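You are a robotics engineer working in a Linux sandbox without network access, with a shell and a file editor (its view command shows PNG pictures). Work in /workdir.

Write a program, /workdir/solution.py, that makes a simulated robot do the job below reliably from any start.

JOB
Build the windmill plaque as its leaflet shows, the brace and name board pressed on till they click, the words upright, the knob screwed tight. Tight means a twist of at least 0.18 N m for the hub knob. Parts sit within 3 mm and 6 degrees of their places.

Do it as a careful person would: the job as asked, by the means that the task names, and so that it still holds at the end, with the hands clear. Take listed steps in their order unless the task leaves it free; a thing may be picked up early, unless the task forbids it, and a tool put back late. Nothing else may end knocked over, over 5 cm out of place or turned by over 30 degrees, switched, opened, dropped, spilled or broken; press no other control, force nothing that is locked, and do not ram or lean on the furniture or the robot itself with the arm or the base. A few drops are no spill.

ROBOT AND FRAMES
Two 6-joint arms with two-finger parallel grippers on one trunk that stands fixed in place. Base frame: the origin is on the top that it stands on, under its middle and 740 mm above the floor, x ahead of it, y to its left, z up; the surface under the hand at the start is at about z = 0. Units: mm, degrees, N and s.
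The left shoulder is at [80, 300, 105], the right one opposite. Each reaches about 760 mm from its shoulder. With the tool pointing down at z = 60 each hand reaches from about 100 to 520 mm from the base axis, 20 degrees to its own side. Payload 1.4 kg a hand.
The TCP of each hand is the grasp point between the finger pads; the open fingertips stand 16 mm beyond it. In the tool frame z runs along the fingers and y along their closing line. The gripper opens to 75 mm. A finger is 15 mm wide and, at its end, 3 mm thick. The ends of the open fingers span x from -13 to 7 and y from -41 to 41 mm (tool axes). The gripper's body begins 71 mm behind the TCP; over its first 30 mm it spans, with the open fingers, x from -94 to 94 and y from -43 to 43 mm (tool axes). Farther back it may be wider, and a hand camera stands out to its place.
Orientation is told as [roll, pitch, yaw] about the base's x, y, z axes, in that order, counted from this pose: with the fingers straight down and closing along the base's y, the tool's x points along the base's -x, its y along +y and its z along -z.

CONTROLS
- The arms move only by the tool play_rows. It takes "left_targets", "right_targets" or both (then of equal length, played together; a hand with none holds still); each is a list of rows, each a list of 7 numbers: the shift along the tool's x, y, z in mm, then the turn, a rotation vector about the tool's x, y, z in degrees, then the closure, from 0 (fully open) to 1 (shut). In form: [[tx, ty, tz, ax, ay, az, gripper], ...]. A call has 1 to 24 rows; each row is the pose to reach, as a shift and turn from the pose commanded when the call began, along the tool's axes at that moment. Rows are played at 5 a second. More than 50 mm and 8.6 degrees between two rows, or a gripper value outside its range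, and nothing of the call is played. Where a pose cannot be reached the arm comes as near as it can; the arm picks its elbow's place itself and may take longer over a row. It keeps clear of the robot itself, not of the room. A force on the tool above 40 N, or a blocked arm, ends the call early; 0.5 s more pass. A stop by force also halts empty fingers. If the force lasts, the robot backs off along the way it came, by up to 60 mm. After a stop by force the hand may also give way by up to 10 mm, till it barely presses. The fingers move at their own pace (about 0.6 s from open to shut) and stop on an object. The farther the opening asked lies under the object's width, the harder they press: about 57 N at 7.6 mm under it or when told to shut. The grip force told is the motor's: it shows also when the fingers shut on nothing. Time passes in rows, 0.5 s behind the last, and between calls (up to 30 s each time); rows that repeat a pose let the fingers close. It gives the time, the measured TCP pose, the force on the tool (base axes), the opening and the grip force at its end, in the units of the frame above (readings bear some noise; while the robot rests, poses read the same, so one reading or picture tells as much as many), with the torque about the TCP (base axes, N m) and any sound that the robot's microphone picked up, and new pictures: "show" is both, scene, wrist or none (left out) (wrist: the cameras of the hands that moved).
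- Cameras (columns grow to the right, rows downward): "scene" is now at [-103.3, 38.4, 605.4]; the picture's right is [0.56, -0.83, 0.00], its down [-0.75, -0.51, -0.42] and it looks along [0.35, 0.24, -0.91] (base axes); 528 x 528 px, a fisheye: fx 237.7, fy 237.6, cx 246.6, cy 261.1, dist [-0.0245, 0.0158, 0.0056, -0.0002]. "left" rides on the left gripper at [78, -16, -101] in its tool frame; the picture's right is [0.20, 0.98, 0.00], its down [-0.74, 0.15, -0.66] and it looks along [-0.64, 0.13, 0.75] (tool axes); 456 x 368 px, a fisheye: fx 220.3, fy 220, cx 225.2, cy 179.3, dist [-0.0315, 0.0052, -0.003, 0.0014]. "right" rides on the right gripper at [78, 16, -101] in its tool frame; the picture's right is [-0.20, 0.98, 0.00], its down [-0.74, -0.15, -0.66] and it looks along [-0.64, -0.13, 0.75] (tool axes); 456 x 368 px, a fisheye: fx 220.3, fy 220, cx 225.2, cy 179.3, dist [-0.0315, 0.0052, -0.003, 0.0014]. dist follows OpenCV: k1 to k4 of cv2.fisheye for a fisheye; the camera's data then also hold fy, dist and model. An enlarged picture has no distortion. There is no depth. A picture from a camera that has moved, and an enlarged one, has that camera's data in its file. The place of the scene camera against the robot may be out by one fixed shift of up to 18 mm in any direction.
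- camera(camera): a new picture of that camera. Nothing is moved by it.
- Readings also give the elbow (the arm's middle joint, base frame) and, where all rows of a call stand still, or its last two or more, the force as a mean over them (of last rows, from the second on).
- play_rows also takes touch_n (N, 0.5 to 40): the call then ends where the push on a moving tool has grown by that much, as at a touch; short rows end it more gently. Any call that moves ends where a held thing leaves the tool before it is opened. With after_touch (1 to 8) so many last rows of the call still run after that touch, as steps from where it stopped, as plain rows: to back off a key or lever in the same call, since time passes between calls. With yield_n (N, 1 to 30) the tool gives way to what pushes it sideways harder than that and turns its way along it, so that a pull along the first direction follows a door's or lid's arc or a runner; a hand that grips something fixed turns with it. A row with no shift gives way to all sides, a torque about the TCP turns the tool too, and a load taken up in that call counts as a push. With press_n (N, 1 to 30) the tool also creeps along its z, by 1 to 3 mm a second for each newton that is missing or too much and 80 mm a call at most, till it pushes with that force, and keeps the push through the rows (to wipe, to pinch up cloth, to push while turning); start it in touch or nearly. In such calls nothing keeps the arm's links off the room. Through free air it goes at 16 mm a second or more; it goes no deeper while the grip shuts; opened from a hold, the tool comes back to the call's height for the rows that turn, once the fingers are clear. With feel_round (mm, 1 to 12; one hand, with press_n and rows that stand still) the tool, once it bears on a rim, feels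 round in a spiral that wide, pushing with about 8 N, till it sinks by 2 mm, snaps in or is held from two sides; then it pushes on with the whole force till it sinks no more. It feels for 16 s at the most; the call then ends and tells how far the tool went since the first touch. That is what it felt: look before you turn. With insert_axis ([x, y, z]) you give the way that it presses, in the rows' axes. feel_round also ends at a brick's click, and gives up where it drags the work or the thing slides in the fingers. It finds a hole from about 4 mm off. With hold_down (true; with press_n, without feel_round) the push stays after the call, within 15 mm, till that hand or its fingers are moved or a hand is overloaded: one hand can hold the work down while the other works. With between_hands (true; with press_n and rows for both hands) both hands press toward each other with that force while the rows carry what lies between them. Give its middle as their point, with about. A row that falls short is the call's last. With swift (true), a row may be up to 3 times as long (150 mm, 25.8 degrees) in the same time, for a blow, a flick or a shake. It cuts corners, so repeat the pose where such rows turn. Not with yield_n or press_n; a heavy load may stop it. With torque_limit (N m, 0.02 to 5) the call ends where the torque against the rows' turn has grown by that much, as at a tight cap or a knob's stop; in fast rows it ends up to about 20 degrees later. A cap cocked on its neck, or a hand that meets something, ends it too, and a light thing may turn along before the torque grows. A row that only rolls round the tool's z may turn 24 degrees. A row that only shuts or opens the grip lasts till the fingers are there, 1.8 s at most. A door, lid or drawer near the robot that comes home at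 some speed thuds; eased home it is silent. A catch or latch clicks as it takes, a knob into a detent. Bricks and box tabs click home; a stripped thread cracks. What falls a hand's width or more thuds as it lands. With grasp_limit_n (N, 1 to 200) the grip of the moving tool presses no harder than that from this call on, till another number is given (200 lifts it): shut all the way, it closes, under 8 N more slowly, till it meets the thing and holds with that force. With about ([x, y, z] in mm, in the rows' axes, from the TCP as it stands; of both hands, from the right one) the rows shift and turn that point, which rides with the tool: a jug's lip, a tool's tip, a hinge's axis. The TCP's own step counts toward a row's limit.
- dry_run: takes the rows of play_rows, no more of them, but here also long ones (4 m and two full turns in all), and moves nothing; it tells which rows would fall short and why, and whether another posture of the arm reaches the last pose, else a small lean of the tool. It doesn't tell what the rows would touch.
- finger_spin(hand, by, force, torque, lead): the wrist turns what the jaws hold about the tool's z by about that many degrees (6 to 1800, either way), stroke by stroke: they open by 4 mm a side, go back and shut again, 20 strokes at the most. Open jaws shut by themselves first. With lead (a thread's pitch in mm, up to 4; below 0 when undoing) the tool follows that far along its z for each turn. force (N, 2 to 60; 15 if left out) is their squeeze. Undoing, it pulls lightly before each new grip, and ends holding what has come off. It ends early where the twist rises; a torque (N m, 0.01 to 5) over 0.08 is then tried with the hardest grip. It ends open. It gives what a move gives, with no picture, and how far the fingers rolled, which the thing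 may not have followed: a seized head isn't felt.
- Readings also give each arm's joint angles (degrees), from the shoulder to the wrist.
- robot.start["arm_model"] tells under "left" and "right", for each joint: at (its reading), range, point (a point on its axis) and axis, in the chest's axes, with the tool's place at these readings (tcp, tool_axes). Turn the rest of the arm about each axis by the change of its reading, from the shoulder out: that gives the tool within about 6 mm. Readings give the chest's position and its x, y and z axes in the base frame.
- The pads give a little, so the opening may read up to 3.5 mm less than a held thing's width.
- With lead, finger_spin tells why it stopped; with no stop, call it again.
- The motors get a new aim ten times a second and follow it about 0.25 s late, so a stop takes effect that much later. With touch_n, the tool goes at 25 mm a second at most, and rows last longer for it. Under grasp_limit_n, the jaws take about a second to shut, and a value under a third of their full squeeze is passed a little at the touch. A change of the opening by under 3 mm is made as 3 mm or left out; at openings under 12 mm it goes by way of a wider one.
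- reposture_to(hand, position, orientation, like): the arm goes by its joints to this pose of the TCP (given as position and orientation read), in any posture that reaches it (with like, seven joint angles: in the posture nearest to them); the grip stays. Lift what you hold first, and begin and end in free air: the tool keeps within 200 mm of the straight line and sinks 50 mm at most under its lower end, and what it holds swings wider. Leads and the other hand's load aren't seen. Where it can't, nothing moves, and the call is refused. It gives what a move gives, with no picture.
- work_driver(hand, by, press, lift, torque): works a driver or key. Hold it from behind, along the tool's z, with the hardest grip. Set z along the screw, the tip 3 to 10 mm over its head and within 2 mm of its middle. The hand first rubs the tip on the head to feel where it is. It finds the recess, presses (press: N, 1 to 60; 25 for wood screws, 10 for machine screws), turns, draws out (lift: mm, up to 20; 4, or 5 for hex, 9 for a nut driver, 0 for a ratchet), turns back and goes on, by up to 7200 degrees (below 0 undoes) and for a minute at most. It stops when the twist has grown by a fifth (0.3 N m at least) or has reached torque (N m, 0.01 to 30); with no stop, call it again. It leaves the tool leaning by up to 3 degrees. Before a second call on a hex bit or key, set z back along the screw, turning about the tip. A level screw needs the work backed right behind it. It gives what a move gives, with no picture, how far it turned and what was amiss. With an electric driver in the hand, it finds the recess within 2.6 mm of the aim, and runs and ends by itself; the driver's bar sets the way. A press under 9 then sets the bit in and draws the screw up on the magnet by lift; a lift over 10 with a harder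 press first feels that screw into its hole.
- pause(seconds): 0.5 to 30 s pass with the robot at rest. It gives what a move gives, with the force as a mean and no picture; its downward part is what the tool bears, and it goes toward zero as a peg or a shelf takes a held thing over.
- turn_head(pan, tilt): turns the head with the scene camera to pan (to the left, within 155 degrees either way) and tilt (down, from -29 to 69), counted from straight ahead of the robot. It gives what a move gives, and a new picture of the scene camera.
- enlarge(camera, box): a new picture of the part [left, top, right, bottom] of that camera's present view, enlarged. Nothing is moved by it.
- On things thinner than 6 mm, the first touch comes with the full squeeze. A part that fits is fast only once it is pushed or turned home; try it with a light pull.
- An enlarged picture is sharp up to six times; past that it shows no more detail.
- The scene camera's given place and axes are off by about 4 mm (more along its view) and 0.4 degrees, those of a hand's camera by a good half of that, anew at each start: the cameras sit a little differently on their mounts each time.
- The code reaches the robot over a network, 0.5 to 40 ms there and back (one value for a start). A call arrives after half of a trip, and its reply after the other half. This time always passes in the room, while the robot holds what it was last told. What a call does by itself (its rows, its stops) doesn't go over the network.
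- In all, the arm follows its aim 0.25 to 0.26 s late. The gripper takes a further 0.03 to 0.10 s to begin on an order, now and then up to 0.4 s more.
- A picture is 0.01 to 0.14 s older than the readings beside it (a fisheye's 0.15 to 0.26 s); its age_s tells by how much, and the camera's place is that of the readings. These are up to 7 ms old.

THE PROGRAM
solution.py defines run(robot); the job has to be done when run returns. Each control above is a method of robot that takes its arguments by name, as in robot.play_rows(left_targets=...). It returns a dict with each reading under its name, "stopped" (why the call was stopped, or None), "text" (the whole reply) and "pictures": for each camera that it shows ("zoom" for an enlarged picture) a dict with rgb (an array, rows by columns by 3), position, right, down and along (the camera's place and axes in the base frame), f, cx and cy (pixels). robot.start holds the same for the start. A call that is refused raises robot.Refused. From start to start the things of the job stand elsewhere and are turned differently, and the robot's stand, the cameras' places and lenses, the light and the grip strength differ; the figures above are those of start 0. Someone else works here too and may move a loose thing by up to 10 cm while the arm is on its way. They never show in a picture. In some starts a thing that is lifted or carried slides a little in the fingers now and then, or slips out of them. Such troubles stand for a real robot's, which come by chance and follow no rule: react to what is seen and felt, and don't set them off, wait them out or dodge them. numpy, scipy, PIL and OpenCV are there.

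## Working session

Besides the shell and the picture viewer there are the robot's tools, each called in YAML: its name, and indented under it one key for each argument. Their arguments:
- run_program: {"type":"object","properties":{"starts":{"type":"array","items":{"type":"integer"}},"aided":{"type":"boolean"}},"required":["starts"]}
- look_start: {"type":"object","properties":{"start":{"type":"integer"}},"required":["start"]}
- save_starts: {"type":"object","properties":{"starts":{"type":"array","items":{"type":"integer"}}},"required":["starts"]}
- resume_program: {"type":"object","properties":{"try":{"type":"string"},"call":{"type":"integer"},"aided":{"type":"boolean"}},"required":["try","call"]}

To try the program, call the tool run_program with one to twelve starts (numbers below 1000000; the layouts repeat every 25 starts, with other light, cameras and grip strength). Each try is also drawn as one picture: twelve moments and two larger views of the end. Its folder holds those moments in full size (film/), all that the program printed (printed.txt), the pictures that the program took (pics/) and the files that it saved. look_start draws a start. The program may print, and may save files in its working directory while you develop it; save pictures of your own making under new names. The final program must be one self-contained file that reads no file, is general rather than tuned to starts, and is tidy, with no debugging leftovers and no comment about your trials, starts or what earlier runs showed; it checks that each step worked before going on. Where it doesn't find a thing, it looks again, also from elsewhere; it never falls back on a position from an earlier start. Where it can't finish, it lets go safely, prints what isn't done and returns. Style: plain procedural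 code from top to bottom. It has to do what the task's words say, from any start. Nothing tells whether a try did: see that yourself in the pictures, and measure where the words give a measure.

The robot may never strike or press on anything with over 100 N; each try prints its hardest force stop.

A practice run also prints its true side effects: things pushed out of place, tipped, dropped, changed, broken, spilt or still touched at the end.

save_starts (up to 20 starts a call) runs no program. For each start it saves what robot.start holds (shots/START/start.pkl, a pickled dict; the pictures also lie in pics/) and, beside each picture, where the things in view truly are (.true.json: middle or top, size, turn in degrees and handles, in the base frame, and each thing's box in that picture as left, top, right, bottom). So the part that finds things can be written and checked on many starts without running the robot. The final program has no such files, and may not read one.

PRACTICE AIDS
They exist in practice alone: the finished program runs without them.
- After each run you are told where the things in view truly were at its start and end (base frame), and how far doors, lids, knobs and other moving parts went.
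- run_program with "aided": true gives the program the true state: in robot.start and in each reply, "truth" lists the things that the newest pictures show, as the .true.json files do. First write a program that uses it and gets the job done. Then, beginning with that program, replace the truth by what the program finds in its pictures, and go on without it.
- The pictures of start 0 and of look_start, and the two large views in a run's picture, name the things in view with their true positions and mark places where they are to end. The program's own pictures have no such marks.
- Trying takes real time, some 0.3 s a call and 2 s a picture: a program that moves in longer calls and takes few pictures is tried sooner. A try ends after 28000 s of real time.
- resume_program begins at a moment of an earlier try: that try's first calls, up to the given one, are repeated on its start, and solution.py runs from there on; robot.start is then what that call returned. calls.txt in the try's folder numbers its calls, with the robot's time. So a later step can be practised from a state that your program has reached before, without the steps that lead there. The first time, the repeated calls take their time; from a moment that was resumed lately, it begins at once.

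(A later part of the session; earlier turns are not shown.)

run_program:
  starts: [39,31,33,37]

```text
start 39: the program ran to its end; ended at 1178 s after 1001 calls; force stops 0; side effects: none; picture: runs/043_start39/film.png
truly, at the start (base frame, mm): pallet plaque middle [290.0, 230.0, 52.0], turned -90.0 degrees; tower leg middle [380.0, 431.0, 15.0], turned -1.0 degrees; tower leg middle [380.0, 385.0, 15.0], turned 1.0 degrees; slotted wheel middle [336.0, 645.0, 17.0], turned 27.0 degrees; red windmill sail middle [151.0, -21.0, 19.0], turned -74.0 degrees; silver windmill sail middle [429.0, 30.0, 19.0], turned -85.0 degrees; red windmill sail middle [164.0, -134.0, 19.0], turned -119.0 degrees; silver windmill sail middle [257.0, 30.0, 19.0], turned -89.0 degrees; red windmill sail middle [257.0, -100.0, 19.0], turned -91.0 degrees; silver windmill sail middle [343.0, -100.0, 19.0], turned -93.0 degrees; red windmill sail middle [343.0, 30.0, 19.0], turned -95.0 degrees; silver windmill sail middle [449.0, -119.0, 19.0], turned -152.0 degrees; white hub cover middle [169.0, 480.0, 15.0], turned -92.0 degrees; tower brace middle [255.0, 425.0, 15.0], turned -86.0 degrees; red name board middle [27.0, 447.0, 6.0], turned -132.0 degrees; hub knob middle [72.0, 573.0, 15.0], turned 146.0 degrees
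truly, at the end (base frame, mm): pallet plaque middle [291.0, 231.0, 52.0], turned -90.0 degrees; tower leg middle [223.0, 199.0, 31.0], turned 15.0 degrees; tower leg middle [223.0, 263.0, 31.0], turned -15.0 degrees; slotted wheel middle [331.0, 231.0, 63.0], turned -90.0 degrees; red windmill sail middle [329.0, 172.0, 69.0], turned -92.0 degrees; silver windmill sail middle [372.0, 274.0, 69.0], turned 47.0 degrees; red windmill sail middle [331.0, 290.0, 69.0], turned 90.0 degrees; silver windmill sail middle [374.0, 189.0, 69.0], turned -44.0 degrees; red windmill sail middle [390.0, 231.0, 69.0], turned 0.0 degrees; silver windmill sail middle [289.0, 189.0, 69.0], turned -135.0 degrees; red windmill sail middle [271.0, 232.0, 69.0], turned 178.0 degrees; silver windmill sail middle [289.0, 273.0, 69.0], turned 135.0 degrees; white hub cover middle [330.0, 230.0, 77.0], turned -156.0 degrees; tower brace middle [213.0, 231.0, 43.0], turned 90.0 degrees; red name board middle [165.0, 231.0, 43.0], turned -90.0 degrees; hub knob middle [331.0, 231.0, 97.0], turned -33.0 degrees

start 31: the program ran to its end; ended at 1189 s after 950 calls; force stops 0; side effects: none; picture: runs/043_start31/film.png
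truly, at the start (base frame, mm): pallet plaque middle [340.0, -120.0, 52.0], turned -90.0 degrees; tower leg middle [430.0, 81.0, 15.0], turned -1.0 degrees; tower leg middle [430.0, 35.0, 15.0], turned 1.0 degrees; slotted wheel middle [459.0, 213.0, 17.0], turned 11.0 degrees; red windmill sail middle [238.0, -378.0, 19.0], turned 88.0 degrees; silver windmill sail middle [479.0, -320.0, 19.0], turned -85.0 degrees; red windmill sail middle [195.0, -474.0, 19.0], turned 5.0 degrees; silver windmill sail middle [307.0, -320.0, 19.0], turned -89.0 degrees; red windmill sail middle [322.0, -492.0, 19.0], turned -89.0 degrees; silver windmill sail middle [393.0, -450.0, 19.0], turned -93.0 degrees; red windmill sail middle [393.0, -320.0, 19.0], turned -95.0 degrees; silver windmill sail middle [505.0, -490.0, 19.0], turned 150.0 degrees; white hub cover middle [52.0, 136.0, 6.0], turned 84.0 degrees; tower brace middle [305.0, 75.0, 15.0], turned -86.0 degrees; red name board middle [189.0, 267.0, 15.0], turned -170.0 degrees; hub knob middle [126.0, 8.0, 15.0], turned -116.0 degrees
truly, at the end (base frame, mm): pallet plaque middle [338.0, -119.0, 52.0], turned -90.0 degrees; tower leg middle [271.0, -88.0, 31.0], turned -15.0 degrees; tower leg middle [271.0, -151.0, 31.0], turned 14.0 degrees; slotted wheel middle [378.0, -119.0, 63.0], turned 1.0 degrees; red windmill sail middle [319.0, -120.0, 69.0], turned -179.0 degrees; silver windmill sail middle [421.0, -160.0, 69.0], turned -44.0 degrees; red windmill sail middle [379.0, -179.0, 69.0], turned -90.0 degrees; silver windmill sail middle [420.0, -76.0, 69.0], turned 46.0 degrees; red windmill sail middle [378.0, -60.0, 69.0], turned 90.0 degrees; silver windmill sail middle [335.0, -79.0, 69.0], turned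 138.0 degrees; red windmill sail middle [437.0, -119.0, 69.0], turned 0.0 degrees; silver windmill sail middle [337.0, -163.0, 69.0], turned -133.0 degrees; white hub cover middle [379.0, -120.0, 77.0], turned -40.0 degrees; tower brace middle [260.0, -119.0, 43.0], turned -90.0 degrees; red name board middle [212.0, -119.0, 43.0], turned -90.0 degrees; hub knob middle [378.0, -119.0, 97.0], turned -171.0 degrees

start 33: the program ran to its end; ended at 1205 s after 1113 calls; force stops 0; side effects: none; picture: runs/043_start33/film.png
truly, at the start (base frame, mm): pallet plaque middle [293.0, 224.0, 52.0], turned -90.0 degrees; tower leg middle [383.0, 425.0, 15.0], turned -1.0 degrees; tower leg middle [383.0, 379.0, 15.0], turned 1.0 degrees; slotted wheel middle [437.0, 619.0, 17.0], turned -142.0 degrees; red windmill sail middle [19.0, 96.0, 10.0], turned -16.0 degrees; silver windmill sail middle [427.0, -24.0, 19.0], turned 89.0 degrees; red windmill sail middle [128.0, -121.0, 17.0], turned 179.0 degrees; silver windmill sail middle [260.0, 24.0, 19.0], turned -89.0 degrees; red windmill sail middle [175.0, -212.0, 17.0], turned -14.0 degrees; silver windmill sail middle [311.0, -151.0, 19.0], turned -25.0 degrees; red windmill sail middle [346.0, 24.0, 19.0], turned -95.0 degrees; silver windmill sail middle [446.0, -159.0, 19.0], turned -85.0 degrees; white hub cover middle [4.0, 505.0, 6.0], turned -95.0 degrees; tower brace middle [258.0, 419.0, 15.0], turned -86.0 degrees; red name board middle [210.0, 609.0, 15.0], turned 59.0 degrees; green project board middle [303.0, 224.0, 5.0], turned -90.0 degrees
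truly, at the end (base frame, mm): pallet plaque middle [293.0, 226.0, 52.0], turned -90.0 degrees; tower leg middle [224.0, 195.0, 31.0], turned 15.0 degrees; tower leg middle [225.0, 257.0, 31.0], turned -15.0 degrees; slotted wheel middle [333.0, 226.0, 63.0], turned -179.0 degrees; red windmill sail middle [334.0, 166.0, 69.0], turned -89.0 degrees; silver windmill sail middle [290.0, 267.0, 69.0], turned 137.0 degrees; red windmill sail middle [332.0, 286.0, 69.0], turned 92.0 degrees; silver windmill sail middle [375.0, 184.0, 69.0], turned -45.0 degrees; red windmill sail middle [273.0, 226.0, 69.0], turned 180.0 degrees; silver windmill sail middle [375.0, 268.0, 69.0], turned 46.0 degrees; red windmill sail middle [392.0, 225.0, 69.0], turned -1.0 degrees; silver windmill sail middle [291.0, 183.0, 69.0], turned -135.0 degrees; white hub cover middle [332.0, 225.0, 77.0], turned 139.0 degrees; tower brace middle [215.0, 226.0, 43.0], turned 90.0 degrees; red name board middle [167.0, 226.0, 43.0], turned -90.0 degrees; hub knob middle [333.0, 226.0, 97.0], turned 117.0 degrees

start 37: the program ran to its end; ended at 1290 s after 1011 calls; force stops 0; side effects: none; picture: runs/043_start37/film.png
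truly, at the start (base frame, mm): pallet plaque middle [334.0, -111.0, 52.0], turned -89.0 degrees; tower leg middle [422.0, 91.0, 15.0], turned 0.0 degrees; tower leg middle [422.0, 45.0, 15.0], turned 2.0 degrees; slotted wheel middle [402.0, 275.0, 17.0], turned 103.0 degrees; red windmill sail middle [215.0, -321.0, 19.0], turned -125.0 degrees; silver windmill sail middle [475.0, -310.0, 19.0], turned -84.0 degrees; red windmill sail middle [373.0, -419.0, 19.0], turned 175.0 degrees; silver windmill sail middle [303.0, -312.0, 19.0], turned -88.0 degrees; red windmill sail middle [296.0, -516.0, 19.0], turned 99.0 degrees; silver windmill sail middle [402.0, -534.0, 19.0], turned -71.0 degrees; red windmill sail middle [388.0, -311.0, 19.0], turned -94.0 degrees; silver windmill sail middle [512.0, -489.0, 19.0], turned -26.0 degrees; white hub cover middle [230.0, 163.0, 15.0], turned -68.0 degrees; tower brace middle [297.0, 83.0, 15.0], turned -85.0 degrees; red name board middle [213.0, 275.0, 15.0], turned -134.0 degrees; hub knob middle [156.0, 178.0, 19.0], turned 159.0 degrees
truly, at the end (base frame, mm): pallet plaque middle [334.0, -111.0, 52.0], turned -89.0 degrees; tower leg middle [266.0, -79.0, 31.0], turned -14.0 degrees; tower leg middle [267.0, -143.0, 31.0], turned 15.0 degrees; slotted wheel middle [374.0, -110.0, 63.0], turned 1.0 degrees; red windmill sail middle [376.0, -169.0, 69.0], turned -88.0 degrees; silver windmill sail middle [331.0, -69.0, 69.0], turned 136.0 degrees; red windmill sail middle [315.0, -111.0, 69.0], turned -180.0 degrees; silver windmill sail middle [332.0, -153.0, 69.0], turned -134.0 degrees; red windmill sail middle [433.0, -110.0, 69.0], turned 0.0 degrees; silver windmill sail middle [416.0, -151.0, 69.0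], turned -44.0 degrees; red windmill sail middle [371.0, -51.0, 69.0], turned 93.0 degrees; silver windmill sail middle [414.0, -67.0, 69.0], turned 47.0 degrees; white hub cover middle [373.0, -109.0, 77.0], turned 169.0 degrees; tower brace middle [256.0, -111.0, 43.0], turned -89.0 degrees; red name board middle [208.0, -112.0, 43.0], turned -89.0 degrees; hub knob middle [374.0, -110.0, 97.0], turned 56.0 degrees
```

```bash
cd /workdir; cat runs/043_start*/printed.txt; cat > /tmp/m.py <<'P'
import numpy as np
# plaque (x,y,turn), wheel (x,y,turn), sails (x,y,turn) as reported at the end of each try
T={48:((340,-119,-90),(380,-119,-180),[(379,-60,90),(338,-78,135),(380,-179,-89),(338,-162,-134),(438,-120,-1),(421,-76,46),(320,-118,178),(422,-161,-45)]),
27:((340,-119,-89),(380,-118,-179),[(382,-178,-88),(336,-78,138),(321,-119,-180),(423,-159,-43),(439,-118,0),(339,-162,-134),(378,-59,92),(420,-75,47)]),
49:((290,227,-90),(330,228,-89),[(329,288,91),(373,186,-43),(271,225,-177),(370,271,47),(331,169,-89),(289,185,-135),(390,229,1),(287,269,136)]),
25:((333,200,-91),(373,199,89),[(432,197,-3),(415,157,-45),(371,140,-91),(415,242,45),(313,201,177),(331,158,-135),(374,259,88),(330,241,136)]),
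29:((312,-57,-90),(352,-57,0),[(351,2,91),(395,-99,-45),(353,-116,-89),(310,-16,136),(293,-56,179),(394,-15,45),(412,-58,-1),(311,-100,-134)]),
40:((339,-120,-90),(379,-120,-90),[(319,-121,-179),(338,-163,-134),(379,-180,-91),(337,-78,136),(439,-121,-1),(422,-163,-45),(380,-61,90),(421,-78,46)]),
39:((291,231,-90),(331,231,-90),[(329,172,-92),(372,274,47),(331,290,90),(374,189,-44),(390,231,0),(289,189,-135),(271,232,178),(289,273,135)]),
31:((338,-119,-90),(378,-119,1),[(319,-120,-179),(421,-160,-44),(379,-179,-90),(420,-76,46),(378,-60,90),(335,-79,138),(437,-119,0),(337,-163,-133)]),
33:((293,226,-90),(333,226,-179),[(334,166,-89),(290,267,137),(332,286,92),(375,184,-45),(273,226,180),(375,268,46),(392,225,-1),(291,183,-135)]),
37:((334,-111,-89),(374,-110,1),[(376,-169,-88),(331,-69,136),(315,-111,-180),(332,-153,-134),(433,-110,0),(416,-151,-44),(371,-51,93),(414,-67,47)])}
u=lambda a:np.array([np.cos(np.radians(a)),np.sin(np.radians(a))])
for s,(p,w,sails) in T.items():
    out=[]
    for hub,a0 in((np.array(p[:2])+40*u(p[2]+90),p[2]),(np.array(w[:2]),w[2])):
        n=[a0+45*round((x[2]-a0)/45) for x in sails]
        out.append((round(max(np.linalg.norm(np.array(x[:2])-hub-59.7*u(a)) for x,a in zip(sails,n)),1),max(abs(x[2]-a) for x,a in zip(sails,n))))
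    print(s,'worst sail vs plaque / vs wheel (mm, deg):',[(float(a),b) for a,b in out])
P
python3 /tmp/m.py; ls runs/043_start37 runs/043_start37/film; ls runs/043_start37/pics/*.png | sed 's/.*\///' | sort -n | tail -3; cmp solution.py dev/old/final_0656.py && echo same
```

```text
48 worst sail vs plaque / vs wheel (mm, deg): [(2.0, 2), (2.0, 2)]
27 worst sail vs plaque / vs wheel (mm, deg): [(1.6, 2), (1.8, 2)]
49 worst sail vs plaque / vs wheel (mm, deg): [(2.8, 3), (2.1, 2)]
25 worst sail vs plaque / vs wheel (mm, deg): [(2.0, 2), (1.8, 2)]
29 worst sail vs plaque / vs wheel (mm, deg): [(1.4, 1), (1.4, 1)]
40 worst sail vs plaque / vs wheel (mm, deg): [(1.4, 1), (1.4, 1)]
39 worst sail vs plaque / vs wheel (mm, deg): [(2.1, 2), (2.1, 2)]
31 worst sail vs plaque / vs wheel (mm, deg): [(2.3, 3), (1.5, 2)]
33 worst sail vs plaque / vs wheel (mm, deg): [(1.4, 2), (2.2, 2)]
37 worst sail vs plaque / vs wheel (mm, deg): [(2.0, 2), (2.1, 2)]
runs/043_start37:
calls.txt
film
film.png
pics
printed.txt
solution.py

runs/043_start37/film:
00_0s.png
01_47s.png
02_93s.png
03_151s.png
04_243s.png
05_368s.png
06_501s.png
07_619s.png
08_744s.png
09_893s.png
10_1055s.png
11_1290s.png
1050_right.png
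1052_right.png
1054_right.png
same
```

View /workdir/runs/043_start37/film.png

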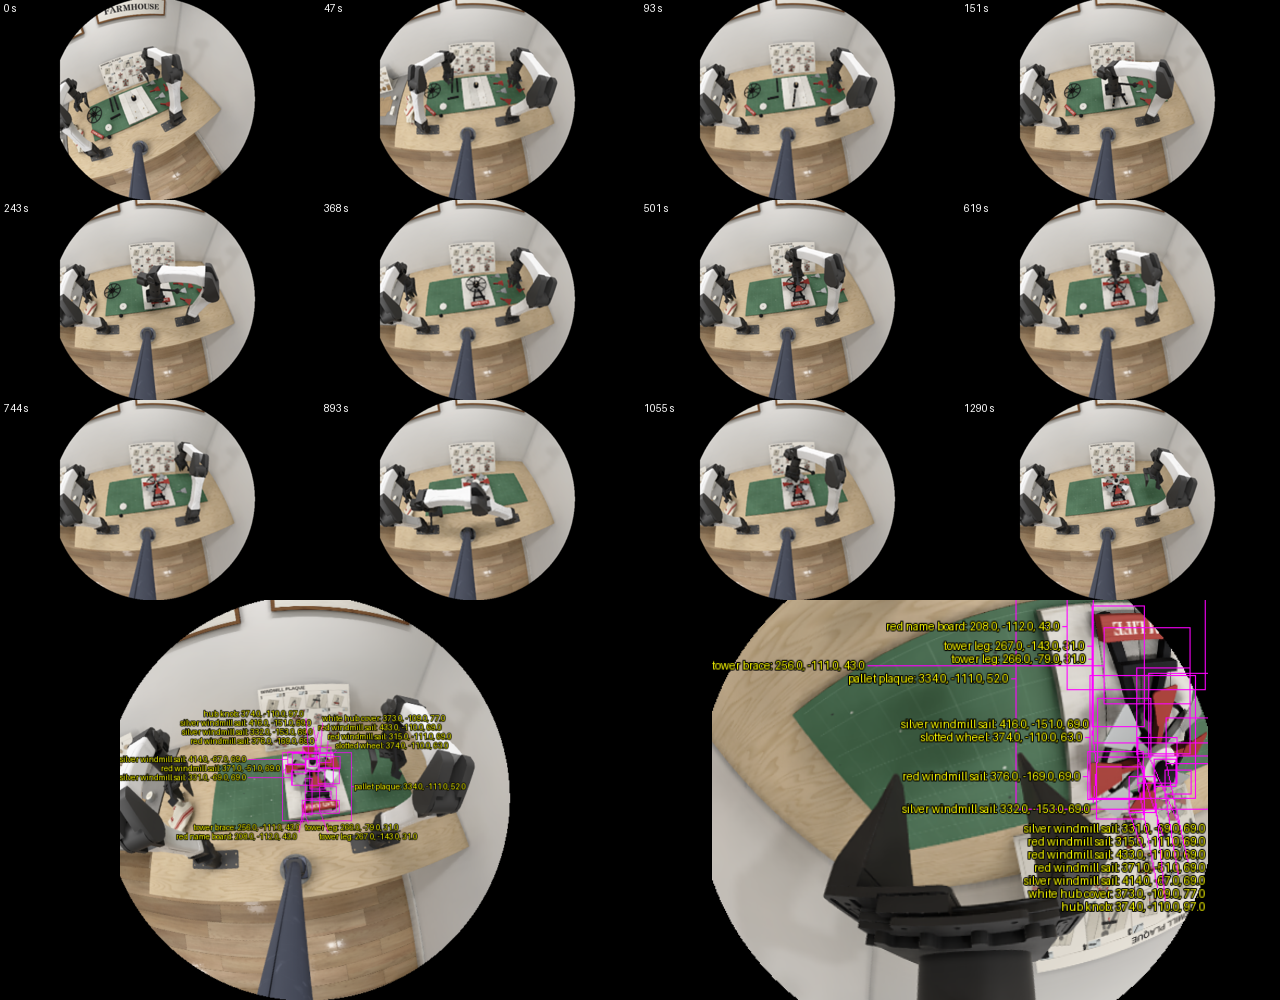

